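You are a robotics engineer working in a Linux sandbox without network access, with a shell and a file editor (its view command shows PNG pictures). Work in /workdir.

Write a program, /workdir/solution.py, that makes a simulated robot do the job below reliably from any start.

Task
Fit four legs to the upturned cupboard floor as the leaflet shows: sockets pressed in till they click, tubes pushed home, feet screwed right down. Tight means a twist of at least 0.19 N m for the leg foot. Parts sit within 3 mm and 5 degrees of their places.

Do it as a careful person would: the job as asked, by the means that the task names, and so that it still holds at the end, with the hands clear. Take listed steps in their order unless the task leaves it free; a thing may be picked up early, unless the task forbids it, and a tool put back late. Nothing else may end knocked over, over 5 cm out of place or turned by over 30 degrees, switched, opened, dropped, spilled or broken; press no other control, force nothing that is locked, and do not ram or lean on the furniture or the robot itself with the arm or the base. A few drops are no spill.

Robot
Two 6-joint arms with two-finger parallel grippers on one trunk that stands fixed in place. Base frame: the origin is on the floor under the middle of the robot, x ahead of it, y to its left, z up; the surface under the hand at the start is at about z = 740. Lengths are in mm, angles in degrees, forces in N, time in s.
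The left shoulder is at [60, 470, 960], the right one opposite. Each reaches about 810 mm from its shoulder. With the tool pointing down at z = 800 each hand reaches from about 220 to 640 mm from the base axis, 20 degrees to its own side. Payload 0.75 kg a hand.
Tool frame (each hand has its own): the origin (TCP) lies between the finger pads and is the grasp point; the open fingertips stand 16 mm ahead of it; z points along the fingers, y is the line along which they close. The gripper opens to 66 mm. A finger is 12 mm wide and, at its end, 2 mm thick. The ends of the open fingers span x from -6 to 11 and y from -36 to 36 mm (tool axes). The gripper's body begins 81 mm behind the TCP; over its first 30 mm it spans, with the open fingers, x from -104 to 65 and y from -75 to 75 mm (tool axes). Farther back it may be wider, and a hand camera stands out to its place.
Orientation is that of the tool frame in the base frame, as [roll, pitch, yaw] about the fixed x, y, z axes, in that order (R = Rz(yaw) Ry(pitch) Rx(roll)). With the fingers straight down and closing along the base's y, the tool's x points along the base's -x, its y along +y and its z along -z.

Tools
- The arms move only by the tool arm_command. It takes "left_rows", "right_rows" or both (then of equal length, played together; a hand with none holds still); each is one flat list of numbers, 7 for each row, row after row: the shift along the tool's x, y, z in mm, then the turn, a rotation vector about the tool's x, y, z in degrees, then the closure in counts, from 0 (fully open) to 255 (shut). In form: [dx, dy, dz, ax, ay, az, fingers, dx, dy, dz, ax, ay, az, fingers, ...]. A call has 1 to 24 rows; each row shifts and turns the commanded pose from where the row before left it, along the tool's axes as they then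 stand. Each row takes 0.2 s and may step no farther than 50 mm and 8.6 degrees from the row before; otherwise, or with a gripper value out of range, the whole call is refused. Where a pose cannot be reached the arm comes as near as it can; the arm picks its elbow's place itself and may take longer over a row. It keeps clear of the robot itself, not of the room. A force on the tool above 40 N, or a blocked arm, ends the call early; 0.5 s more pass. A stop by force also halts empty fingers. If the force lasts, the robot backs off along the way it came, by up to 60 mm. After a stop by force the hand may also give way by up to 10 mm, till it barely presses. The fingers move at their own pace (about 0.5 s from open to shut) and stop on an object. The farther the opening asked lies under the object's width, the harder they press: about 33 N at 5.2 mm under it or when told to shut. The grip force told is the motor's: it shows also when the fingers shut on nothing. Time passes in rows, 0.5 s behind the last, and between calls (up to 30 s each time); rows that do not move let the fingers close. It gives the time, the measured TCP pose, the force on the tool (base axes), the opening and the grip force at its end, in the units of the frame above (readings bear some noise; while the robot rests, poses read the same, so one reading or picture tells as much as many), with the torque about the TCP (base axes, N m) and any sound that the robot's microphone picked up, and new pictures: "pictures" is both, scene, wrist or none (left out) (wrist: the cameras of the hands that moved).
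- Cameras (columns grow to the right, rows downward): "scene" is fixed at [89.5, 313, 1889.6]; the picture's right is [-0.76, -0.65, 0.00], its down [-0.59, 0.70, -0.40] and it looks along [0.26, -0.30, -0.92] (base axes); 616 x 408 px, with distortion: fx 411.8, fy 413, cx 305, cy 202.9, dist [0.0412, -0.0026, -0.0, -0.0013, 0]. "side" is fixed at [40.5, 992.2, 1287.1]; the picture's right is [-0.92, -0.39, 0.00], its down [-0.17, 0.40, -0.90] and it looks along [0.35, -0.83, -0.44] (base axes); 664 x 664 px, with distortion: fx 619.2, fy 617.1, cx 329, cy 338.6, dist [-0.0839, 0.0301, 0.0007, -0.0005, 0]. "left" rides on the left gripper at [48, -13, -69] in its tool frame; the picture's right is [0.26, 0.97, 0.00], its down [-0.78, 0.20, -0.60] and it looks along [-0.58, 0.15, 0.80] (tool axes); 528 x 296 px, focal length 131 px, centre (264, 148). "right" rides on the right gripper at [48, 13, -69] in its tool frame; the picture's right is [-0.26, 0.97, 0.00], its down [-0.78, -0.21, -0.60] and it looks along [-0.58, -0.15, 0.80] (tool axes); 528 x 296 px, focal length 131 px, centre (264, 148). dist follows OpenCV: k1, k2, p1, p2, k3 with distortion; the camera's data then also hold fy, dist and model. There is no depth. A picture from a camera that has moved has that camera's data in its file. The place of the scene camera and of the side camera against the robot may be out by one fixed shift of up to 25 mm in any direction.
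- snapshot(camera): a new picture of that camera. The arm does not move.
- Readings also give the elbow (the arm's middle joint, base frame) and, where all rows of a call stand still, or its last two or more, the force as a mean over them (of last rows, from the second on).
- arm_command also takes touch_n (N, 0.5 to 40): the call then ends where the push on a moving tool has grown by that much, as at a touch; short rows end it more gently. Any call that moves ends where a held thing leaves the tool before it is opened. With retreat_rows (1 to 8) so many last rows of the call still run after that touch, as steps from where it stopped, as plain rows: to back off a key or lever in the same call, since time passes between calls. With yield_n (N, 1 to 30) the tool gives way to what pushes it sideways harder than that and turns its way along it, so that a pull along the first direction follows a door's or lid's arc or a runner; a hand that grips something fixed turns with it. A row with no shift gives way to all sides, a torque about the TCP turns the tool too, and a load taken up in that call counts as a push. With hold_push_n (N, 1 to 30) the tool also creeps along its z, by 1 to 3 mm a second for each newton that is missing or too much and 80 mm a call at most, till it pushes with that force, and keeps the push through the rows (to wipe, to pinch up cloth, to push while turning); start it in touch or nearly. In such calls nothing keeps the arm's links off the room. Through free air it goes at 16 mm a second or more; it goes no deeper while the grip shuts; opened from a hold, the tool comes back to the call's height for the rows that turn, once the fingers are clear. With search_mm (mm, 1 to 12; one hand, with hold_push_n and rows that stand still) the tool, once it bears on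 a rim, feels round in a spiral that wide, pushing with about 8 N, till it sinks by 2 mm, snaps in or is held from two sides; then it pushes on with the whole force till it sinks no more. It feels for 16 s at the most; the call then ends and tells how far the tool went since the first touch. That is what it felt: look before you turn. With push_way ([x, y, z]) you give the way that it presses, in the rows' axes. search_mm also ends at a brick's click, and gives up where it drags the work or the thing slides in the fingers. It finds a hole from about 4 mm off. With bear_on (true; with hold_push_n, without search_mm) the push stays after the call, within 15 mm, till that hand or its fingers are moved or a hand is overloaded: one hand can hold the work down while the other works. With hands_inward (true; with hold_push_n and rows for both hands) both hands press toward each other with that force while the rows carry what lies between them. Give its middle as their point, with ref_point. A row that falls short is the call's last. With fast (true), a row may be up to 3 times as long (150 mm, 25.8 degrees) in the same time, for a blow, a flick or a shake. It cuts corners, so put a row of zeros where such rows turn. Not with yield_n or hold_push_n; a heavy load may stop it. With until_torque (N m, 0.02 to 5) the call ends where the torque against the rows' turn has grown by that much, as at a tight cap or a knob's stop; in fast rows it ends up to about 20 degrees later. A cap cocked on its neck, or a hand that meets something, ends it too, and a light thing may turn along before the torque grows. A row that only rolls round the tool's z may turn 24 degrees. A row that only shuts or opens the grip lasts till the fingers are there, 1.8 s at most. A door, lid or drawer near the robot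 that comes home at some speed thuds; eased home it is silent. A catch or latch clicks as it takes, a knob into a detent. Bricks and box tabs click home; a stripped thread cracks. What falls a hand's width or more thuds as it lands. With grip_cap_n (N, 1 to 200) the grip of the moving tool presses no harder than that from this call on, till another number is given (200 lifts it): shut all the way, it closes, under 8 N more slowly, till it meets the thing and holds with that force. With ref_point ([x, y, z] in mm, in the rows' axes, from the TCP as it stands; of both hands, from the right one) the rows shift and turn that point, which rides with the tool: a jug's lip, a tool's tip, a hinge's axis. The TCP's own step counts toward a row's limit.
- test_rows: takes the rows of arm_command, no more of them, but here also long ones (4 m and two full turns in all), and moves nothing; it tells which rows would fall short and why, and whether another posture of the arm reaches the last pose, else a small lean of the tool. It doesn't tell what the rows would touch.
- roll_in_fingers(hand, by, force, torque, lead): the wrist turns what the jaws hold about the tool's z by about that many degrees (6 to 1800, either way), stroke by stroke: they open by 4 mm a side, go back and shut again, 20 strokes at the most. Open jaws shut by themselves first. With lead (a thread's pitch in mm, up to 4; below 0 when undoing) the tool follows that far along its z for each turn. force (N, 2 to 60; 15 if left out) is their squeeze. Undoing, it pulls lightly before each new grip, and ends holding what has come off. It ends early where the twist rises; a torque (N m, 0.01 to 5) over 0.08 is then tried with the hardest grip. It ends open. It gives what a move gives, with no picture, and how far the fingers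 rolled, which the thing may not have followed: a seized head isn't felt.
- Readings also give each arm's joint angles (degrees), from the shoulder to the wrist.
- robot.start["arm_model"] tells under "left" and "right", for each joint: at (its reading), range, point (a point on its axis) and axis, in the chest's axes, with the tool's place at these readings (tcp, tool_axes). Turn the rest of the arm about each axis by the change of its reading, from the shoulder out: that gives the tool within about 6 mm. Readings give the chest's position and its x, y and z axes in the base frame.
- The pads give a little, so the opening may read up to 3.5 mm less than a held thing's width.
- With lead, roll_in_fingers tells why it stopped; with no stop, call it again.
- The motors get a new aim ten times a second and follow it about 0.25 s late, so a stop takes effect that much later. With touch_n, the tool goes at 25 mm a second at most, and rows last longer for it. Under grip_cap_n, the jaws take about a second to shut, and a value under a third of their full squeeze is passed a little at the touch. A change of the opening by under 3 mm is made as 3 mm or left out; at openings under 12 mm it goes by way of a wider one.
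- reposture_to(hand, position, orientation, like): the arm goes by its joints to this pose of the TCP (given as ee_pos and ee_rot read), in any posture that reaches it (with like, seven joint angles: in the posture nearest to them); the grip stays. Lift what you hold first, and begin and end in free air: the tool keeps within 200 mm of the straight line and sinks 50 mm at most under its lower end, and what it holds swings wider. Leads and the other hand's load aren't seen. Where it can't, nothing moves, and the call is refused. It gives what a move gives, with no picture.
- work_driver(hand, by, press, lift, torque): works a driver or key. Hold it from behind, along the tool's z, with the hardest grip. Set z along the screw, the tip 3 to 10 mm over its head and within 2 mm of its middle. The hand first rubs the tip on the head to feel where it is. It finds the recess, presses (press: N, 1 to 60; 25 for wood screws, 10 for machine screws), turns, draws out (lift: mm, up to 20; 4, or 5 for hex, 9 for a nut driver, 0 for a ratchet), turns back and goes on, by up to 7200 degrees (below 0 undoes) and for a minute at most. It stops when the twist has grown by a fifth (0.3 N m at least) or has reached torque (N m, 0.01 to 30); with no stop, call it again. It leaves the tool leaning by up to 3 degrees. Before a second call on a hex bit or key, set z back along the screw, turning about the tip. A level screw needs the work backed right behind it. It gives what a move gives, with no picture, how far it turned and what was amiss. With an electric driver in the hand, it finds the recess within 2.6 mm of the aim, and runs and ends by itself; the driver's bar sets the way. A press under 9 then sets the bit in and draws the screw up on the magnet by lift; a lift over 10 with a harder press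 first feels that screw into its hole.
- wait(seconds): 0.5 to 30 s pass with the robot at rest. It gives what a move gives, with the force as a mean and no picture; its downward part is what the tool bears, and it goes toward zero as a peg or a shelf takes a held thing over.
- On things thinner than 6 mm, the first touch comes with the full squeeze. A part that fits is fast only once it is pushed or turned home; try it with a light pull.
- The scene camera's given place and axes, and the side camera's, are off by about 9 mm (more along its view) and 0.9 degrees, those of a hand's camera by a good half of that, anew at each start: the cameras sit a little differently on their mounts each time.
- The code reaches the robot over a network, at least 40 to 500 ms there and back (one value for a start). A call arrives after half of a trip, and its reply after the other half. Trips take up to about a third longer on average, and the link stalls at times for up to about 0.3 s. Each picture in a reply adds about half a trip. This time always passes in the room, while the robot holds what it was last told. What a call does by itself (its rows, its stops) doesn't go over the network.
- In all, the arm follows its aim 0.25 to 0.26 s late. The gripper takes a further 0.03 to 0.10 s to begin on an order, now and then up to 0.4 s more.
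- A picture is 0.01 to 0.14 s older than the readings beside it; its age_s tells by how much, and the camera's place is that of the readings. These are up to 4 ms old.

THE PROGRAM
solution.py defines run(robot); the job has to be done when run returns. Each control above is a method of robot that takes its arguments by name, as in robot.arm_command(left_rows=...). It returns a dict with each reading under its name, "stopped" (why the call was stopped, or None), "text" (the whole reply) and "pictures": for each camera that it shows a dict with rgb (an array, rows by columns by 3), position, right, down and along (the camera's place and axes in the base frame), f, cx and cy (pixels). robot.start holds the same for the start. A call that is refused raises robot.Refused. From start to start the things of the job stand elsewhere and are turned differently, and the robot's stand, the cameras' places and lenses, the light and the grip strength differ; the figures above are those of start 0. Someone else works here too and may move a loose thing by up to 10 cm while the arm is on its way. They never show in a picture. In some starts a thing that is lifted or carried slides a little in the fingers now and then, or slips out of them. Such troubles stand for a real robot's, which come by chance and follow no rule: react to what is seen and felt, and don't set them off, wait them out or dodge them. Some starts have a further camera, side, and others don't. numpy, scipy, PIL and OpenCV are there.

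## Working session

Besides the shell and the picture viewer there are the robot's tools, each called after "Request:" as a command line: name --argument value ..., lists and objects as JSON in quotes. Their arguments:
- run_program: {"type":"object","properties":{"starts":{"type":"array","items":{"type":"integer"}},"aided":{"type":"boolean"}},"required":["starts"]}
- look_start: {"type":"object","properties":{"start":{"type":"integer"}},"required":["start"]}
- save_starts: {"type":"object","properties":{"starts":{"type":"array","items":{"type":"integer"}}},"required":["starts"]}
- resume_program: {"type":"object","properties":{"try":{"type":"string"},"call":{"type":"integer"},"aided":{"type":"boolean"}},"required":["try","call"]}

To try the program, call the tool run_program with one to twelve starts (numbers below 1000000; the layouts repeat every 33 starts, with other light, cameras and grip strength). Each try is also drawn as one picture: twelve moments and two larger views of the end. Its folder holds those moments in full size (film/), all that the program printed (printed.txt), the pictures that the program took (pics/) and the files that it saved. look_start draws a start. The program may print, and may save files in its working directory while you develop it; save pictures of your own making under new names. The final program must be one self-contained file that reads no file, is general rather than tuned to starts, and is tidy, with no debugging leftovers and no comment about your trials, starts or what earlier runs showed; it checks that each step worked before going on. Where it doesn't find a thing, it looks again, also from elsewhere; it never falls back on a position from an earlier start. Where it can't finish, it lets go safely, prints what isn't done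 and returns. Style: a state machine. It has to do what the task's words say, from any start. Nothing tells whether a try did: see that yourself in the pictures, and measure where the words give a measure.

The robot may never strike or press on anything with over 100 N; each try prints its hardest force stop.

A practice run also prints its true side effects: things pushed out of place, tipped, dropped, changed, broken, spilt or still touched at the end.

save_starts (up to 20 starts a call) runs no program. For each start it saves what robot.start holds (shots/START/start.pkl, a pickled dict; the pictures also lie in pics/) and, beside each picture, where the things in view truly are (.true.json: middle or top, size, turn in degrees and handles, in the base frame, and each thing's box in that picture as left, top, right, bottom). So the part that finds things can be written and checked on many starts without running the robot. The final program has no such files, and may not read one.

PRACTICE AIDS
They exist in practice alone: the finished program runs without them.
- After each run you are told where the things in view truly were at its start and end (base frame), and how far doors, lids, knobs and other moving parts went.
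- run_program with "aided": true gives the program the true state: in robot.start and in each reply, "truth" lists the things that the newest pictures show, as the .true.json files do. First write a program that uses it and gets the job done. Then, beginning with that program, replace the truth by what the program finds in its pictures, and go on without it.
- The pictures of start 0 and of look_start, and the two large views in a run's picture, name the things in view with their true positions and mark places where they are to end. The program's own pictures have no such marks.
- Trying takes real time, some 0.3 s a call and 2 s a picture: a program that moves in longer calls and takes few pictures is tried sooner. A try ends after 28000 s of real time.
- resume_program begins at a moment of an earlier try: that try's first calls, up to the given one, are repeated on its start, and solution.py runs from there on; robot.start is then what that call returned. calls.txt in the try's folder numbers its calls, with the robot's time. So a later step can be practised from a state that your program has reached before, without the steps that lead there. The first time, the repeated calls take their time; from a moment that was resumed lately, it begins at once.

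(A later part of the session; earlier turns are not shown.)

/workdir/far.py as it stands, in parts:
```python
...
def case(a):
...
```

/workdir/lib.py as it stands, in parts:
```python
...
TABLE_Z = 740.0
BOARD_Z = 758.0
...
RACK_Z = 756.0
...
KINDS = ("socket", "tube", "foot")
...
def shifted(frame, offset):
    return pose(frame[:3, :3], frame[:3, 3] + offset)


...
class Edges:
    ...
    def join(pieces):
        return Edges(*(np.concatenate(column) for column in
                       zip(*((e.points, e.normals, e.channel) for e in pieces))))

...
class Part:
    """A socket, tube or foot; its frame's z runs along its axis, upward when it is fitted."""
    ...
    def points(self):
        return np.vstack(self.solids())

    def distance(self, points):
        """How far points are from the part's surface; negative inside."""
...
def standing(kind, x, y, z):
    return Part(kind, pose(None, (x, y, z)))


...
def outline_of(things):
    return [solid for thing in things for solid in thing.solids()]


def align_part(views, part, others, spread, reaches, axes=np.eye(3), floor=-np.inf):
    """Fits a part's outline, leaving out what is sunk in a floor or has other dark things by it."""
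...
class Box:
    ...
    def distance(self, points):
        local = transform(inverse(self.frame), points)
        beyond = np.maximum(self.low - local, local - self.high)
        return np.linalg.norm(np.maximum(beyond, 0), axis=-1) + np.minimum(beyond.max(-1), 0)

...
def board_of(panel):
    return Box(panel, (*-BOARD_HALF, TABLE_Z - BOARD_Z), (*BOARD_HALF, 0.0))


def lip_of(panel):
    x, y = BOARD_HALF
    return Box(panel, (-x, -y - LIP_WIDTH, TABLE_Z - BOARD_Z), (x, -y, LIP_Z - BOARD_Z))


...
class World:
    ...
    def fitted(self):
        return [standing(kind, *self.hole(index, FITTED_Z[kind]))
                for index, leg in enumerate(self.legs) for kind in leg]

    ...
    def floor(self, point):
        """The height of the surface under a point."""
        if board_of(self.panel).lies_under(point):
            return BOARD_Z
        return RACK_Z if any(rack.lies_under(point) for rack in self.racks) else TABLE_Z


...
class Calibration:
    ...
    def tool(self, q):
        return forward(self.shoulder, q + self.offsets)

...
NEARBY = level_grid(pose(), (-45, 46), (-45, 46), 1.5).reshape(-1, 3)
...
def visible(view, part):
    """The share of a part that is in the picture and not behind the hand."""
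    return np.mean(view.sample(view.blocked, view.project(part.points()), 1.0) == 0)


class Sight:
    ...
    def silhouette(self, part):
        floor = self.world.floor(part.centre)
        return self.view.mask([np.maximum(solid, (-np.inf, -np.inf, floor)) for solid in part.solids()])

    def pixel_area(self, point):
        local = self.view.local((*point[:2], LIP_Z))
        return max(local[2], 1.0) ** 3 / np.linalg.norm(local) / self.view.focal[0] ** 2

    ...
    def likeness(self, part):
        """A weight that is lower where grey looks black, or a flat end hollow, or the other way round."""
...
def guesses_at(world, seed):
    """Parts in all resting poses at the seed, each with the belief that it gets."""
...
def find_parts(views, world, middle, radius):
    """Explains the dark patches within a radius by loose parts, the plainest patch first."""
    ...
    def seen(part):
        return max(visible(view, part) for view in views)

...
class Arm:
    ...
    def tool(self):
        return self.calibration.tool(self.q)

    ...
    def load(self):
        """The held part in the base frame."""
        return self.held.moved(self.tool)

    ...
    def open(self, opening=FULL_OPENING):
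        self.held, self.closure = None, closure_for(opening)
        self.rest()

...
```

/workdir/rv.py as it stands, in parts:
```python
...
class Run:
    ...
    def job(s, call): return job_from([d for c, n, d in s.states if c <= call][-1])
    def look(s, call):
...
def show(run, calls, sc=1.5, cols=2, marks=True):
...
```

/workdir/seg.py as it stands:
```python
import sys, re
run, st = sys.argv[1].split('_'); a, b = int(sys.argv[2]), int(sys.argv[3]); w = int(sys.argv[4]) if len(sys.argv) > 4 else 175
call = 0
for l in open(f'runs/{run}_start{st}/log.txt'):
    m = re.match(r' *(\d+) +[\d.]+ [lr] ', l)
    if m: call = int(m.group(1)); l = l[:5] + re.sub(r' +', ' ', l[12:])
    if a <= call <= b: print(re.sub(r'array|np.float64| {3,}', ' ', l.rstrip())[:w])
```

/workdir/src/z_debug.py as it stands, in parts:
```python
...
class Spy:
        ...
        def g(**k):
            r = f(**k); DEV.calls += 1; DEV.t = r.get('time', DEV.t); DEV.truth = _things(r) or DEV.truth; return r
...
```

```bash
cd /workdir && python3 seg.py 044_13 144 158 170 | grep -v "trim<\|advance<advance_to"; echo; python3 seg.py 044_2 226 236 170; grep "=== PICK call 2[01]" runs/044_start2/log.txt | cut -c1-140; echo; for s in 27 1 24 2; do echo "-- $s"; grep "=== PICK" runs/044_start$s/log.txt | awk '$7 !~ /t0.0/ && $8 !~ /t0.0/ || $NF ~ /t[1-9]/' | cut -c10-130 | head -24; done
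```

```text
 144 l advance<let_go P 532.9 616.1 812.4 z 24.8 -14.5 q6 -7 F 6.9 4.7 -4.5 M 0.05 e [ 0.4 -1.9 0.2 -0.6 -0.0 0.5] g 60.0
=== PICK call 144 t 320 left sock(562.3,601.5,759.8 t30.8) pitch -70 open 60 -> sock(560.0,600.0,766.2 t111.0)
 145 l anchor<take_over P 532.7 616.2 812.5 z 24.7 -14.4 q6 -7 F 7.0 2.9 -4.0 M 0.03 e [ 0.4 -1.8 0.2 -0.8 -0.1 0.7] g 60.0
 146 l rest<open P 532.5 616.2 812.5 z 24.7 -14.4 q6 -7 F 7.4 3.3 -4.6 M 0.04 e [ 0.4 -1.8 0.1 -0.8 -0.1 0.7] g 60.0
 147 l travel<go P 574.1 577.1 817.3 z -23.1 29.2 q6 38 F -19.4 -0.5 2.5 M -0.02 e [-0.1 -0.6 -0.9 0.5 -0.0 -0.3] g 60.0
 148 l look<approach P 574.2 577.1 817.4 z -23.1 29.3 q6 38 F -18.2 0.1 2.4 M -0.03 e [-0.0 -0.7 -0.8 0.4 -0.1 -0.3] g 60.0
 TRUE sock(563,594,761.0 t30 y-14)
 find_parts 0.6s sock(562.3,600.3,760.4 t32.1) foot(455.3,575.6,758.9 t0.7)
 149 l hook<settle P 564.5 590.2 789.9 z -22.3 28.9 q6 35 F 19.6 1.1 -5.8 M 0.02 e [ 0.2 -2.3 -0.0 0.4 0.1 -0.3] g 60.0
 150 l hook<settle P 564.5 590.4 798.8 z -22.1 28.7 q6 35 F 18.4 0.3 -5.2 M -0.04 e [ 0.2 -2.3 -0.1 0.5 0.0 -0.4] g 60.0
 151 l look<pick P 564.5 590.5 799.0 z -22.1 28.7 q6 35 F 16.8 0.4 -4.2 M 0.01 e [ 0.2 -2.3 -0.1 0.5 0.0 -0.4] g 60.0
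 TRUE sock(563,594,761.0 t30 y-14)
 align_part sock(562.4,600.6,759.7 t32.0) 121 1.00
 156 l shut<grip P 553.1 606.8 776.3 z -21.8 29.0 q6 33 F 14.3 0.6 -3.0 M 0.12 e [ 0.2 -2.0 -0.4 0.2 0.3 0.1] g 36.9
 157 l advance<pick P 551.7 607.1 806.3 z -22.2 29.0 q6 35 F -2.2 -0.4 0.1 M 0.03 e [ 0.2 -2.0 -0.5 0.2 0.4 0.2] g 0.0 stopped in row 6 (left hand): the held thing left t
!!! TROUBLE stopped in row 6 (left hand): the held thing left the tool; the commanded pose is now the measured one
=== RECOVER call 157 t 349
 158 l relax<get_clear P 553.0 607.0 806.2 z -21.8 29.0 q6 35 F 10.6 1.3 -3.5 M 0.02 e [ 0.0 -0.9 -0.3 -0.0 0.4 -0.0] g 0.0

 226 r advance<pick P 291.8 -209.9 872.9 z -45.1 -12.1 q6 23 F 2.4 1.0 -5.3 M 0.06 e [ 0.2 -1.9 -0.7 0.3 0.5 0.2] g 31.3
=== SET_DOWN call 226 t 418
!!! TROUBLE no posture for setting the tube down
=== RECOVER call 226 t 418
 227 r relax<get_clear P 291.8 -209.8 873.1 z -45.0 -12.1 q6 23 F 0.5 0.1 -2.6 M 0.00 e [ 0.0 -1.7 -0.4 0.1 0.1 0.3] g 31.3
 228 r rest<get_clear P 291.9 -209.7 873.2 z -45.0 -12.1 q6 23 F 0.1 -0.1 -3.1 M -0.03 e [ 0.0 -1.7 -0.4 0.1 0.1 0.3] g 31.3
 229 r travel<get_clear P 290.9 -212.2 904.2 z -45.4 -12.6 q6 24 F 0.3 -0.4 -4.5 M 0.01 e [ 0.1 -1.9 -0.9 0.4 0.5 0.5] g 31.3
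 230 r anchor<get_clear P 290.9 -212.1 904.4 z -45.3 -12.6 q6 24 F -0.4 -0.3 -4.8 M 0.01 e [ 0.0 -1.8 -0.9 0.5 0.6 0.5] g 31.3
 231 r travel<go P 398.8 12.8 978.6 z 8.1 11.8 q6 2 F -8.3 -12.5 -3.9 M -0.09 e [ 0.3 -0.9 -0.5 -0.1 -0.4 -0.1] g 31.3
 232 r look<look_at P 398.8 12.9 978.7 z 8.1 11.8 q6 2 F -7.8 -12.5 -3.6 M -0.05 e [ 0.3 -0.9 -0.4 -0.1 -0.4 -0.1] g 31.3
 TRUE tube(420,51,964.0 t69 y-7) tube(359,-11,818.0 t0 y147) pane(460,59,758.0 t0 y-90)
 see_panel 0.4s ( ([461.7,  64.3, 756.4]),  ([-0.1, -0.1, -0.3]))
=== SET_DOWN call 232 t 427
 233 r travel<go P 439.4 -58.6 895.7 z -25.0 39.1 q6 74 F 0.9 0.4 2.6 M 0.07 e [-0.3 -0.5 -0.1 0.6 0.1 0.1] g 31.3
 234 r look<set_down P 439.4 -58.6 895.6 z -25.0 39.1 q6 74 F -0.4 0.1 2.4 M 0.10 e [-0.3 -0.5 -0.1 0.6 0.1 0.1] g 0.0 stopped in row 1 (right hand): the held thing left 
 TRUE pane(460,59,758.0 t0 y-90)
!!! TROUBLE stopped in row 1 (right hand): the held thing left the tool; the commanded pose is now the measured one
=== RECOVER call 234 t 432
 235 r relax<get_clear P 439.5 -58.7 896.2 z -25.0 39.1 q6 74 F -1.0 -1.1 -3.3 M -0.06 e [ 0.0 -0.9 -0.2 0.0 -0.1 -0.1] g 0.0
 236 r rest<get_clear P 439.6 -58.6 896.6 z -25.0 39.1 q6 74 F -1.3 -0.8 -3.6 M -0.05 e [ 0.0 -0.9 -0.2 0.0 -0.1 -0.1] g 0.0
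=== PICK call 213 t 396 right tube(291.1,-212.8,799.5 t0.0) pitch -55 open 54 -> tube(440.0,-340.0,757.0 t90.0)

-- 27
call 110 t 220 left sock(430.8,347.6,763.3 t0.0) pitch 0 open 60 -> sock(460.0,600.0,761.3 t30.0)
call 137 t 280 left sock(460.8,600.3,759.3 t30.8) pitch -70 open 60 -> sock(500.0,620.0,766.2 t111.0)
call 160 t 326 left sock(499.4,621.5,765.8 t111.5) pitch -130 open 66 -> sock(520.0,620.0,760.5 t180.0)
call 183 t 369 right foot(423.2,-314.8,761.2 t0.0) pitch 50 open 66 -> foot(560.0,-460.0,767.6 t88.0)
call 212 t 432 right tube(469.8,-390.4,800.3 t0.0) pitch -45 open 54 -> tube(460.0,-380.0,757.0 t90.0)
call 275 t 544 right tube(300.6,-166.6,797.0 t0.0) pitch 0 open 54 -> tube(400.0,-460.0,800.0 t0.0)
call 322 t 652 left sock(343.1,347.3,762.5 t0.0) pitch 0 open 60 -> hole 0
call 355 t 713 left sock(519.0,348.6,762.8 t0.0) pitch 0 open 60 -> hole 2
call 389 t 774 left sock(523.7,621.9,761.7 t37.8) pitch -30 open 60 -> sock(380.0,-40.0,778.5 t0.0)
call 398 t 790 left sock(522.7,621.5,765.5 t28.4) pitch -30 open 60 -> sock(380.0,-40.0,778.5 t0.0)
call 411 t 813 left sock(522.6,622.0,764.8 t27.7) pitch -15 open 60 -> sock(380.0,-20.0,778.5 t0.0)
call 429 t 843 left sock(522.5,621.7,765.2 t28.0) pitch -45 open 60 -> sock(380.0,-40.0,778.5 t0.0)
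call 442 t 866 left sock(523.9,622.8,764.6 t15.3) pitch -15 open 60 -> sock(380.0,-20.0,778.5 t0.0)
call 455 t 891 left sock(524.7,622.2,767.8 t0.0) pitch 0 open 60 -> sock(380.0,0.0,778.5 t0.0)
call 468 t 916 left sock(524.6,622.3,768.0 t0.0) pitch 0 open 60 -> sock(380.0,0.0,778.5 t0.0)
call 481 t 943 left sock(524.7,622.3,767.9 t0.0) pitch 0 open 60 -> sock(380.0,0.0,778.5 t0.0)
call 495 t 970 left sock(524.7,622.2,767.2 t0.0) pitch 0 open 60 -> sock(380.0,0.0,778.5 t0.0)
call 508 t 998 left sock(524.7,622.4,767.1 t0.0) pitch 0 open 60 -> sock(380.0,0.0,778.5 t0.0)
call 522 t 1027 left sock(524.7,622.2,767.6 t0.0) pitch 0 open 60 -> sock(380.0,0.0,778.5 t0.0)
call 535 t 1056 left sock(524.6,622.3,767.6 t0.0) pitch 0 open 60 -> sock(380.0,0.0,778.5 t0.0)
call 548 t 1086 left sock(524.7,622.3,767.3 t0.0) pitch -30 open 60 -> sock(380.0,-40.0,778.5 t0.0)
call 560 t 1109 left sock(524.7,622.2,767.3 t0.0) pitch -30 open 60 -> sock(380.0,-40.0,778.5 t0.0)
call 573 t 1133 left sock(524.6,622.5,767.5 t0.0) pitch 0 open 60 -> sock(380.0,0.0,778.5 t0.0)
call 585 t 1154 left sock(524.7,622.3,767.6 t0.0) pitch 0 open 60 -> sock(380.0,0.0,778.5 t0.0)
-- 1
call 114 t 216 left sock(511.6,333.1,762.4 t0.0) pitch 0 open 60 -> sock(560.0,460.0,761.3 t30.0)
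call 142 t 277 left sock(560.0,461.4,762.1 t30.6) pitch 80 open 60 -> sock(560.0,460.0,766.2 t111.0)
call 156 t 307 left sock(557.8,459.7,760.0 t31.3) pitch 80 open 60 -> sock(560.0,460.0,766.2 t111.0)
call 170 t 336 left sock(557.9,460.1,759.1 t32.1) pitch 80 open 60 -> sock(560.0,460.0,766.2 t111.0)
call 184 t 364 left foot(447.6,523.2,761.1 t0.0) pitch 50 open 66 -> foot(500.0,580.0,767.6 t88.0)
call 211 t 417 right tube(421.9,-240.1,795.2 t0.0) pitch -45 open 54 -> tube(520.0,-400.0,757.0 t90.0)
call 301 t 588 left sock(335.7,336.8,761.6 t0.0) pitch 0 open 60 -> hole 0
call 332 t 642 left sock(426.2,333.8,761.8 t0.0) pitch 0 open 60 -> hole 2
call 364 t 697 left sock(558.2,460.1,760.2 t27.6) pitch -30 open 60 -> sock(380.0,-60.0,778.5 t0.0)
call 390 t 746 right sock(380.3,-63.1,778.3 t0.0) pitch 0 open 60 -> hole 3
call 431 t 819 left sock(714.9,341.6,759.6 t0.0) pitch 30 open 60 -> sock(360.0,-60.0,778.5 t0.0)
call 458 t 870 right sock(361.9,-64.1,779.5 t0.0) pitch 0 open 60 -> hole 1
call 495 t 936 right tube(530.2,-288.7,798.0 t0.0) pitch 0 open 54 -> hole 3
call 532 t 1004 right tube(717.9,-275.1,795.9 t0.0) pitch 38 open 54 -> tube(580.0,-500.0,800.0 t0.0)
call 559 t 1055 right tube(580.9,-498.7,792.8 t0.0) pitch 0 open 54 -> hole 1
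call 603 t 1129 right tube(516.6,-408.2,756.1 t87.8) pitch 50 open 54 -> tube(400.0,80.0,818.0 t0.0)
call 633 t 1189 left tube(401.9,83.3,817.4 t0.0) pitch 0 open 54 -> hole 2
call 724 t 1338 right tube(278.1,-322.9,799.3 t0.0) pitch -15 open 54 -> tube(380.0,20.0,818.0 t0.0)
call 746 t 1382 left tube(382.9,23.1,813.3 t0.0) pitch 0 open 54 -> hole 0
call 784 t 1443 right foot(399.4,-347.2,762.4 t0.0) pitch 0 open 66 -> hole 3
call 946 t 1739 left foot(353.6,458.3,760.3 t0.0) pitch 0 open 66 -> hole 0
call 1088 t 1993 left foot(508.0,576.0,764.7 t79.4) pitch 45 open 66 -> foot(520.0,580.0,760.5 t0.0)
call 1111 t 2039 left foot(520.9,582.6,763.9 t0.0) pitch 0 open 66 -> hole 2
call 1262 t 2306 right foot(634.9,-343.0,754.8 t0.0) pitch 15 open 66 -> foot(560.0,-380.0,760.5 t0.0)
-- 24
call 113 t 210 left sock(428.6,238.5,761.4 t0.0) pitch 0 open 60 -> sock(520.0,480.0,761.3 t30.0)
call 138 t 265 left sock(519.3,480.4,759.9 t30.1) pitch -70 open 60 -> sock(520.0,480.0,766.2 t111.0)
call 162 t 310 left sock(520.9,482.0,768.9 t111.8) pitch -130 open 66 -> sock(560.0,480.0,760.5 t180.0)
call 185 t 354 right foot(492.6,-467.5,759.4 t0.0) pitch 50 open 66 -> foot(520.0,-500.0,767.6 t88.0)
call 218 t 416 right foot(383.1,-529.8,761.3 t0.0) pitch -45 open 66 -> foot(520.0,-540.0,767.6 t88.0)
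call 243 t 464 right tube(448.1,-291.2,798.2 t0.0) pitch -55 open 54 -> tube(500.0,-440.0,757.0 t90.0)
call 274 t 521 right tube(511.7,-336.5,798.5 t0.0) pitch -55 open 54 -> tube(500.0,-440.0,757.0 t90.0)
call 304 t 578 right tube(460.8,-158.7,813.4 t0.0) pitch -45 open 54 -> tube(560.0,-600.0,757.0 t90.0)
call 381 t 701 right foot(381.2,-77.7,777.9 t0.0) pitch 0 open 66 -> foot(400.0,-460.0,760.5 t0.0)
call 407 t 761 right tube(285.4,-259.4,800.0 t0.0) pitch 0 open 54 -> tube(380.0,-580.0,800.0 t0.0)
call 429 t 800 right tube(461.3,-159.5,816.7 t0.0) pitch 0 open 54 -> tube(480.0,-480.0,800.0 t0.0)
call 471 t 881 left sock(341.1,238.8,761.4 t0.0) pitch 0 open 60 -> hole 0
call 507 t 944 left sock(517.2,237.6,761.0 t0.0) pitch 0 open 60 -> hole 2
call 539 t 1000 left sock(566.2,482.2,757.9 t36.3) pitch 30 open 60 -> sock(380.0,-60.0,778.5 t0.0)
call 548 t 1013 left sock(561.3,482.3,766.1 t28.5) pitch -30 open 60 -> sock(380.0,-60.0,778.5 t0.0)
call 561 t 1035 left sock(561.2,482.3,765.9 t28.9) pitch -30 open 60 -> sock(380.0,-60.0,778.5 t0.0)
call 573 t 1055 left sock(561.6,482.6,764.3 t30.6) pitch -30 open 60 -> sock(380.0,-60.0,778.5 t0.0)
call 591 t 1086 left sock(561.6,482.6,764.4 t30.8) pitch -30 open 60 -> sock(380.0,-60.0,778.5 t0.0)
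call 609 t 1120 left sock(561.7,482.4,765.3 t30.9) pitch -30 open 60 -> sock(380.0,-60.0,778.5 t0.0)
call 623 t 1145 left sock(561.9,482.4,764.2 t31.2) pitch -30 open 60 -> sock(380.0,-60.0,778.5 t0.0)
call 636 t 1167 left sock(561.6,482.2,765.2 t31.0) pitch 30 open 60 -> sock(380.0,-60.0,778.5 t0.0)
call 653 t 1207 left sock(561.4,482.5,765.6 t29.3) pitch 30 open 60 -> sock(380.0,-60.0,778.5 t0.0)
call 671 t 1250 left sock(562.9,483.3,763.3 t26.4) pitch 15 open 60 -> sock(380.0,-40.0,778.5 t0.0)
call 680 t 1268 left sock(563.5,481.9,768.0 t9.5) pitch -15 open 60 -> sock(380.0,-40.0,778.5 t0.0)
-- 2
call 115 t 209 left sock(430.6,339.9,761.1 t0.0) pitch 0 open 60 -> sock(480.0,560.0,761.3 t30.0)
call 138 t 260 right foot(445.0,-450.6,759.9 t0.0) pitch 50 open 66 -> foot(520.0,-480.0,767.6 t88.0)
call 154 t 288 right foot(445.0,-450.6,759.9 t0.0) pitch 50 open 66 -> foot(520.0,-480.0,767.6 t88.0)
call 180 t 338 right tube(424.8,-235.4,796.5 t0.0) pitch -45 open 54 -> tube(480.0,-320.0,757.0 t90.0)
call 213 t 396 right tube(291.1,-212.8,799.5 t0.0) pitch -55 open 54 -> tube(440.0,-340.0,757.0 t90.0)
call 247 t 452 right tube(537.1,-367.4,797.9 t0.0) pitch -55 open 54 -> tube(540.0,-360.0,757.0 t90.0)
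call 319 t 570 left tube(443.8,13.6,775.2 t90.3) pitch 55 open 54 -> tube(560.0,620.0,800.0 t0.0)
call 344 t 624 right tube(358.0,-17.4,818.6 t0.0) pitch 0 open 54 -> tube(440.0,-360.0,800.0 t0.0)
call 392 t 720 left sock(606.7,337.6,762.7 t0.0) pitch 0 open 60 -> hole 2
call 427 t 779 left sock(374.4,429.5,759.8 t0.0) pitch 0 open 60 -> hole 0
call 461 t 837 left sock(480.7,563.0,758.5 t28.2) pitch 30 open 60 -> sock(380.0,-60.0,778.5 t0.0)
call 484 t 882 right sock(380.4,-62.4,779.7 t0.0) pitch 0 open 60 -> hole 3
call 523 t 947 left sock(518.8,338.7,760.4 t0.0) pitch 0 open 60 -> sock(380.0,0.0,778.5 t0.0)
call 552 t 1000 right sock(381.6,-1.2,779.0 t0.0) pitch 0 open 60 -> hole 1
call 587 t 1059 right tube(441.1,-361.4,797.4 t0.0) pitch 0 open 54 -> hole 3
call 623 t 1120 right tube(557.5,-358.4,798.5 t0.0) pitch 0 open 54 -> hole 1
call 657 t 1183 left tube(563.6,621.0,800.4 t0.0) pitch 0 open 54 -> hole 2
call 709 t 1273 right tube(707.2,-266.5,799.2 t0.0) pitch 38 open 54 -> tube(380.0,60.0,818.0 t0.0)
call 736 t 1322 left tube(382.7,63.8,816.6 t0.0) pitch 0 open 54 -> hole 0
call 773 t 1380 left foot(573.1,483.7,758.1 t0.0) pitch 0 open 66 -> hole 2
call 925 t 1639 right foot(325.5,-407.4,760.4 t0.0) pitch 0 open 66 -> hole 1
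call 1066 t 1885 right foot(524.1,-468.8,765.2 t80.9) pitch 45 open 66 -> foot(540.0,-460.0,760.5 t0.0)
call 1092 t 1935 right foot(541.9,-458.7,760.2 t0.0) pitch 0 open 66 -> hole 3
call 1244 t 2202 left foot(738.7,371.4,759.7 t0.0) pitch 30 open 66 -> foot(580.0,460.0,760.5 t0.0)
```

```bash
cd /workdir && grep -n "look<\|=== " runs/044_start27/log.txt | awk '$2>=455 && $2<=482' | cut -c1-70 | head -12; cat > t45.py <<'E'
from rv import *
r = Run('044_start27'); ls = [l for l in r.looks if 455 < l['call'] <= 468]
show(r, [l['call'] for l in ls][:4], 1.5, 2, marks=False)
E
python3 t45.py; sed -n 1,306p src/c_view.py | grep -n "def \|class " ; sed -n '/^def align(/,/^def panel_edges/p' src/c_view.py
```

```text
647: 455  891.3 l look<look_at               P  505.9  670.3 951.0 z  
656: 459  899.5 l look<approach              P  526.0  623.9 846.8 z  
661: 462  905.9 l look<pick                  P  522.9  623.2 813.2 z  
667: 466  913.5 l look<look_at               P  537.1  576.7 950.2 z  
670: 468  916.4 l look<look_at               P  506.7  669.2 950.7 z  
679: 472  925.2 l look<approach              P  524.9  624.1 846.4 z  
684: 475  931.8 l look<pick                  P  523.2  621.6 812.7 z  
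690: 479  939.7 l look<look_at               P  536.3  576.7 948.1 z  
693: 481  942.6 l look<look_at               P  506.2  669.2 948.4 z  
14:def camera_pose(picture):
20:def yellowness(rgb, bright):
29:class View:
32:    def __init__(self, picture, camera):
50:    def eye(self):
53:    def local(self, points):
56:    def project(self, points):
62:    def rays(self, pixels):
66:    def sample(self, image, pixels, outside=np.nan):
69:    def cues(self, edges, pixels):
76:    def paint(self, mask, corners, value=1):
89:    def mask(self, solids, grow=0):
96:    def block_hand(self, tool, opening, margin):
100:    def from_above(self, image, grid):
107:def level_grid(frame, x_range, y_range, step):
113:def best_match(layers, grid, template, angles, allowed=None):
136:class Edges:
143:    def along(view, points, tangents, uphill, channel, busy):
153:    def join(pieces):
157:    def only(self, keep):
162:class Fit:
170:def find_steps(view, edges, reach):
186:def align(views, outline, frame, pivot, spread, reaches, axes=np.eye(3)):
227:def panel_edges(view, panel, busy):
252:def panel_support(view, panel, busy):
262:def seats_show(view, panel, legs):
270:def panel_template(x, y):
271:    def within(margin):
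277:def search_panel(view, guess, reach, turn, racks=()):
295:def align_panel(view, guess, doubt, tight=1.0):
297:    def outline(v, frame):
def align(views, outline, frame, pivot, spread, reaches, axes=np.eye(3)):
    """Moves a model until its outline lies on the pictures' edges.

    outline(view, frame) gives the model's Edges. The model may turn about the pivot and shift by
    about spread (degrees about, then mm along the axes).
    """
    scale = np.kron(np.eye(2), axes.T) / np.asarray(spread, float)[:, None]
    prior = scale.T @ scale
    twist = np.zeros(6)
    errors, expected, information = np.zeros(0), 0, np.zeros((6, 6))
    for reach in reaches:
        motion = about(pivot, from_rotvec(twist[:3]), twist[3:])
        slopes, errors, expected = [np.zeros((0, 6))], [np.zeros(0)], 0
        for view in views:
            edges = outline(view, motion @ frame)
            if not len(edges.points):
                continue
            expected += len(edges.points)
            steps, found = find_steps(view, edges, reach)
            edges, steps = edges.only(found), steps[found]
            local = view.local(edges.points)
            across = edges.normals * view.focal / local[:, 2:]
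            pull = np.c_[across, -np.sum(across * local[:, :2], 1) / local[:, 2]] @ view.camera[:3, :3].T
            slopes.append(np.c_[np.radians(np.cross(edges.points - pivot - twist[3:], pull)), pull])
            errors.append(np.sum((steps - view.project(edges.points)) * edges.normals, 1))
        slopes, errors = np.vstack(slopes), np.concatenate(errors)
        change = np.zeros(6)
        for width in np.array([0.6, 0.4, 0.25, 0.2, 0.2]) * max(reach, 2.5):
            weights = 1 / (1 + ((errors - slopes @ change) / width) ** 2)
            information = (slopes.T * weights) @ slopes
            change = np.linalg.solve(information + prior, (slopes.T * weights) @ errors - prior @ twist)
        twist = twist + change
        errors = errors - slopes @ change
    found = int(np.sum(np.abs(errors) < 1.0))
    return Fit(about(pivot, from_rotvec(twist[:3]), twist[3:]) @ frame, found, found / max(expected, 1), information)


# ---------------------------------------------------------------------------------------------
# The panel
# ---------------------------------------------------------------------------------------------

def panel_edges(view, panel, busy):
```

View /workdir/v/a.png

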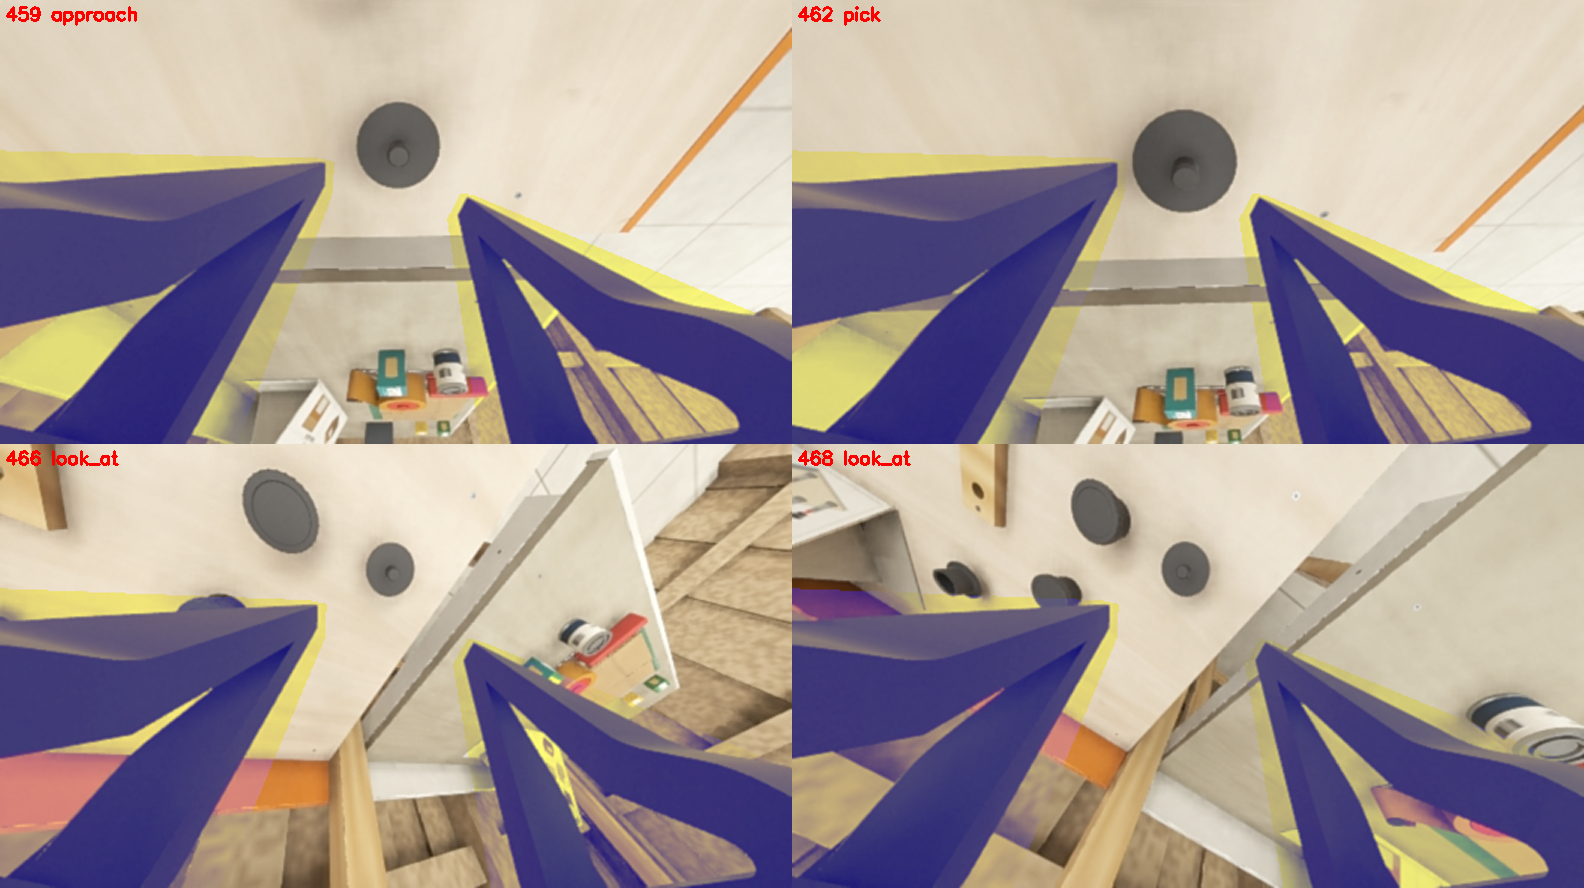

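```bash
cd /workdir && cat > cls.py <<'E'
"""Confusion table of find_parts on recorded views, without prior knowledge."""
from rv import *
import multiprocessing as mp, collections, os
def klass(kind, tilt): return '%s%d' % (kind[0], 0 if tilt < 14 else 30 if tilt < 55 else 90 if tilt < 150 else 180)
def one(name):
    r = Run(name); out = []; seen = collections.Counter()
    for k, l in enumerate(r.looks):
        if l['held'] or not l['truth']: continue
        if l['tag'] == 'approach': group = [l]
        elif l['tag'] == 'look_at' and k and r.looks[k - 1]['tag'] == 'look_at' and r.looks[k-1]['side'] == l['side'] and r.looks[k - 1]['call'] >= l['call'] - 3: group = [r.looks[k - 1], l]
        else: continue
        T = [t for t in l['truth'] if t['name'].split()[-1] in KINDS and not (t['tilt'] < 3 and t['centre'][2] > 820)]
        if not T: continue
        got = [r.look(g['call']) for g in group]; views = [g[2] for g in got]; job, arm, _ = got[-1]; w = job.world
        aim = arm.tool[:3, 3] + arm.tool[:3, 2] * (55 if l['tag'] == 'approach' else 190)
        for t in T:
            c = np.array(t['centre']); kind = t['name'].split()[-1]; key = (l['tag'], klass(kind, t['tilt']), tuple((c[:2] // 30).astype(int)))
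            if np.linalg.norm((c - aim)[:2]) > (70 if l['tag'] == 'approach' else 120) or seen[key] >= (5 if t['tilt'] > 50 else 1): continue
            if any(np.linalg.norm((p.centre - c)[:2]) < 30 for p in w.fitted()): continue
            if min(visible(v, standing(kind, *c)) for v in views) < 0.6: continue
            seen[key] += 1
            w.loose = [p for p in w.loose if np.linalg.norm((p.centre - c)[:2]) > 60]
            found = [p for p in find_parts(views, w, c, 60.0) if np.linalg.norm((p.centre - c)[:2]) < 32]
            res = klass(found[0].kind, found[0].tilt) if found else 'none'
            if kind == 'tube' and res == 't180': res = 't0'
            out.append((l['tag'], key[1], res, name, l['call'], round(found[0].tilt - t['tilt'], 1) if found else 0))
    return out
if __name__ == '__main__':
    names = [os.path.basename(d) for pat in sys.argv[1:] for d in sorted(glob.glob('runs/%s*' % pat)) if os.path.exists(d + '/dev.pkl')]
    with mp.Pool(2) as p: rows = sum(p.map(one, names, 1), [])
    pickle.dump(rows, open('cls.pkl', 'wb'))
    for tag in ('approach', 'look_at'):
        for c in sorted({r[1] for r in rows}):
            rs = [r for r in rows if r[0] == tag and r[1] == c]
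            if rs: print('%-9s %-5s' % (tag, c), dict(collections.Counter(r[2] for r in rs).most_common()), 'tilt rms %.1f' % np.sqrt(np.mean([r[5] ** 2 for r in rs if r[2] == c] or [0])))
E
time OMP_NUM_THREADS=1 python3 cls.py 044 042 041
```

```text
approach  f0    {'f0': 126, 'f90': 1} tilt rms 0.6
approach  f90   {'f90': 4, 's30': 4, 's90': 1, 'f180': 1} tilt rms 1.3
approach  s0    {'s0': 155} tilt rms 0.9
approach  s180  {'s30': 9, 's0': 1} tilt rms 0.0
approach  s30   {'s30': 31, 'none': 3, 'f180': 1, 's0': 1} tilt rms 1.8
approach  s90   {'s90': 5} tilt rms 0.4
approach  t0    {'t0': 177, 'f0': 2, 'none': 1, 'f180': 1} tilt rms 0.8
approach  t90   {'t90': 7, 'none': 1} tilt rms 3.9
look_at   f0    {'f0': 88, 'none': 3} tilt rms 1.1
look_at   f90   {'s30': 10, 'f90': 3, 'f180': 1} tilt rms 1.4
look_at   s0    {'s0': 58, 'none': 3} tilt rms 1.1
look_at   s180  {'s0': 9, 's30': 1} tilt rms 0.0
look_at   s30   {'s30': 22, 's0': 4} tilt rms 3.4
look_at   t0    {'t0': 57, 't90': 1, 'none': 1} tilt rms 0.8
look_at   t90   {'t90': 19} tilt rms 6.1
real	2m48.405s
user	5m10.294s
sys	0m3.097s
```

```bash
cd /workdir && cat > feat.py <<'E'
"""Dumps the features of all refined hypotheses per recorded case."""
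from cls import *
import cls, lib
DUMP = []
def explain2(sights, world, seed):
    def slide(part, distance):
        offsets = NEARBY[np.linalg.norm(NEARBY, axis=1) <= distance]
        gains = sum(sight.gains(part, offsets) for sight in sights) - np.linalg.norm(offsets, axis=1)
        return Part(part.kind, shifted(part.frame, offsets[np.argmax(gains)]))
    def area(part): return np.mean([cv2.sumElems(s.evidence * s.silhouette(part))[0] * s.pixel_area(seed) for s in sights])
    def like(part): return np.mean([s.likeness(part) for s in sights])
    def plaus(part):
        blocks = [lip_of(world.panel)] + [board_of(world.panel)] * (world.floor(part.centre) != BOARD_Z)
        return np.interp(min(block.distance(part.points()).min() for block in blocks), (-9, -4), (0.6, 1.0))
    gs = [slide(p, 45 if p.kind == 'tube' else 20) for p, b in guesses_at(world, seed)]
    gs.sort(key=lambda p: -plaus(p) * area(p) * like(p)); n = collections.Counter(); rows = []
    for rank, p in enumerate(gs):
        c = klass(p.kind, p.tilt); n[c] += 1
        if n[c] > 3: continue
        spread = (8, 8, 8) if 10 < p.tilt < 60 else (3, 3, 12) if p.tilt > 60 and p.tilt < 170 else (2, 2, 2)
        fit = align_part([s.view for s in sights], slide(p, 10), outline_of([lip_of(world.panel)]), (*spread, 5, 5, 2), (5, 4, 3, 2), floor=world.floor(p.centre))
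        q = Part(p.kind, fit.frame); floor = world.floor(q.centre); sunk = floor == RACK_Z and p.tilt < 1 and p.kind != 'foot'
        rows.append(dict(c=c, c2=klass(q.kind, q.tilt), nth=n[c], rank=rank, pre=plaus(p) * area(p) * like(p), area=area(q), like=like(q), plaus=plaus(q), share=fit.share, found=fit.found, gap=q.points()[:, 2].min() - (TABLE_Z if sunk else floor), tilt=q.tilt, centre=q.centre, frame=q.frame))
    DUMP.append((seed, rows)); return old(sights, world, seed)
old = lib.explain
_fp = lib.find_parts
CASES = []
def fp(views, w, c, radius):
    DUMP.clear(); lib.explain = explain2; out = _fp(views, w, c, radius)
    near = [rows for seed, rows in DUMP if np.linalg.norm((seed - c)[:2]) < 55]
    CASES.append(min(near, key=lambda rows: np.linalg.norm((max(rows, key=lambda r: r['area'])['centre'] - c)[:2])) if near else None); return out
cls.find_parts = fp
def two(name):
    CASES.clear(); rows = one(name); return list(zip(rows, list(CASES)))
if __name__ == '__main__':
    names = [os.path.basename(d) for pat in sys.argv[1:] for d in sorted(glob.glob('runs/%s*' % pat)) if os.path.exists(d + '/dev.pkl')]
    with mp.Pool(2) as p: rows = sum(p.map(two, names, 1), [])
    pickle.dump(rows, open('feat.pkl', 'wb')); print(len(rows))
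E
time OMP_NUM_THREADS=1 python3 feat.py 044 042 041
cat > t46.py <<'E'
import pickle, numpy as np
rows = pickle.load(open('feat.pkl', 'rb'))
for want in ('s180', 'f90', 's30'):
    n = 0
    for (tag, c, res, name, call, _), cands in rows:
        if c == want and cands and (res != c):
            n += 1
            if n % (4 if want != 's30' else 1): continue
            top = sorted(cands, key=lambda r: -r['area'] * (0.6 + 0.4 * r['share']) * r['like'])
            pick = top[:2] + [r for r in top if r['c'] == c][:1]
            print(tag[:4], c, res, name[-9:], call, ' | '.join('%s a%4.0f l%.2f s%.2f g%.1f t%.0f' % (r['c'], r['area'], r['like'], r['share'], r['gap'], r['tilt']) for r in pick))
E
python3 t46.py
```

```text
812
appr s180 s30 4_start24 552 s180 a2124 l0.85 s1.00 g-1.0 t179 | s30 a2137 l1.00 s0.61 g2.3 t33 | s180 a2124 l0.85 s1.00 g-1.0 t179
appr s180 s30 4_start24 577 s180 a2047 l0.85 s1.00 g-1.0 t180 | s90 a1995 l0.88 s0.89 g-2.9 t117 | s180 a2047 l0.85 s1.00 g-1.0 t180
look s180 s0 4_start27 398 s0 a2220 l1.00 s0.61 g7.2 t1 | s180 a2208 l0.85 s1.00 g-0.9 t180 | s180 a2208 l0.85 s1.00 g-0.9 t180
look s180 s0 4_start27 420 s0 a2242 l1.00 s0.62 g6.7 t0 | s180 a2208 l0.85 s1.00 g-1.5 t179 | s180 a2208 l0.85 s1.00 g-1.5 t179
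appr s180 s30 4_start27 446 s180 a2183 l0.90 s1.00 g-0.5 t180 | s30 a2194 l1.00 s0.57 g3.4 t31 | s180 a2183 l0.90 s1.00 g-0.5 t180
look f90 s30 4_start13 359 f90 a2076 l0.95 s0.93 g-0.3 t78 | f180 a1738 l1.00 s0.45 g1.3 t177 | f90 a2076 l0.95 s0.93 g-0.3 t78
look f90 s30 4_start13 522 f90 a2062 l0.95 s0.96 g-0.1 t78 | f90 a2064 l0.95 s0.95 g0.4 t79 | f90 a2062 l0.95 s0.96 g-0.1 t78
look f90 s30 4_start25 291 f90 a2344 l0.95 s0.99 g0.1 t78 | s30 a2220 l1.00 s0.64 g1.0 t32 | f90 a2344 l0.95 s0.99 g0.1 t78
look f90 s30 4_start25 436 f90 a2088 l0.97 s1.00 g-0.1 t78 | s90 a1964 l0.96 s0.55 g-2.3 t115 | f90 a2088 l0.97 s1.00 g-0.1 t78
appr s30 f180 44_start1 147 f180 a2686 l0.95 s0.48 g-2.3 t176 | s30 a2325 l1.00 s0.34 g-1.0 t23 | s30 a2325 l1.00 s0.34 g-1.0 t23
appr s30 none 4_start13 1915 t90 a3519 l0.70 s0.31 g-1.9 t86 | t90 a3273 l0.70 s0.32 g2.4 t90 | s30 a1515 l1.00 s1.00 g0.0 t31
look s30 s0 4_start13 2485 s30 a2214 l1.00 s1.00 g0.4 t30 | s0 a2194 l1.00 s1.00 g0.2 t1 | s30 a2214 l1.00 s1.00 g0.4 t30
look s30 s0 4_start25 293 s30 a2051 l1.00 s1.00 g0.1 t29 | s0 a2042 l1.00 s0.96 g0.6 t1 | s30 a2051 l1.00 s1.00 g0.1 t29
appr s30 none 4_start25 664 s30 a 495 l1.00 s0.98 g-1.5 t29 | t90 a 860 l0.70 s0.35 g-0.8 t91 | s30 a 495 l1.00 s0.98 g-1.5 t29
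look s30 s0 1_start12 167 s0 a2197 l1.00 s0.92 g-0.4 t0 | s30 a2191 l1.00 s0.92 g-0.8 t29 | s30 a2191 l1.00 s0.92 g-0.8 t29
appr s30 s0 1_start12 208 s30 a2051 l1.00 s0.88 g-0.4 t3 | s0 a2046 l1.00 s0.87 g-0.7 t2 | s30 a2051 l1.00 s0.88 g-0.4 t3
look s30 s0 41_start4 73 s30 a2302 l1.00 s0.93 g0.9 t29 | s30 a2315 l1.00 s0.91 g0.5 t28 | s30 a2302 l1.00 s0.93 g0.9 t29
appr s30 none 41_start4 122 s30 a 704 l0.95 s0.94 g0.3 t29 | s30 a 720 l0.95 s0.69 g-0.5 t28 | s30 a 704 l0.95 s0.94 g0.3 t29
real	5m42.406s
user	11m0.894s
sys	0m2.058s
```

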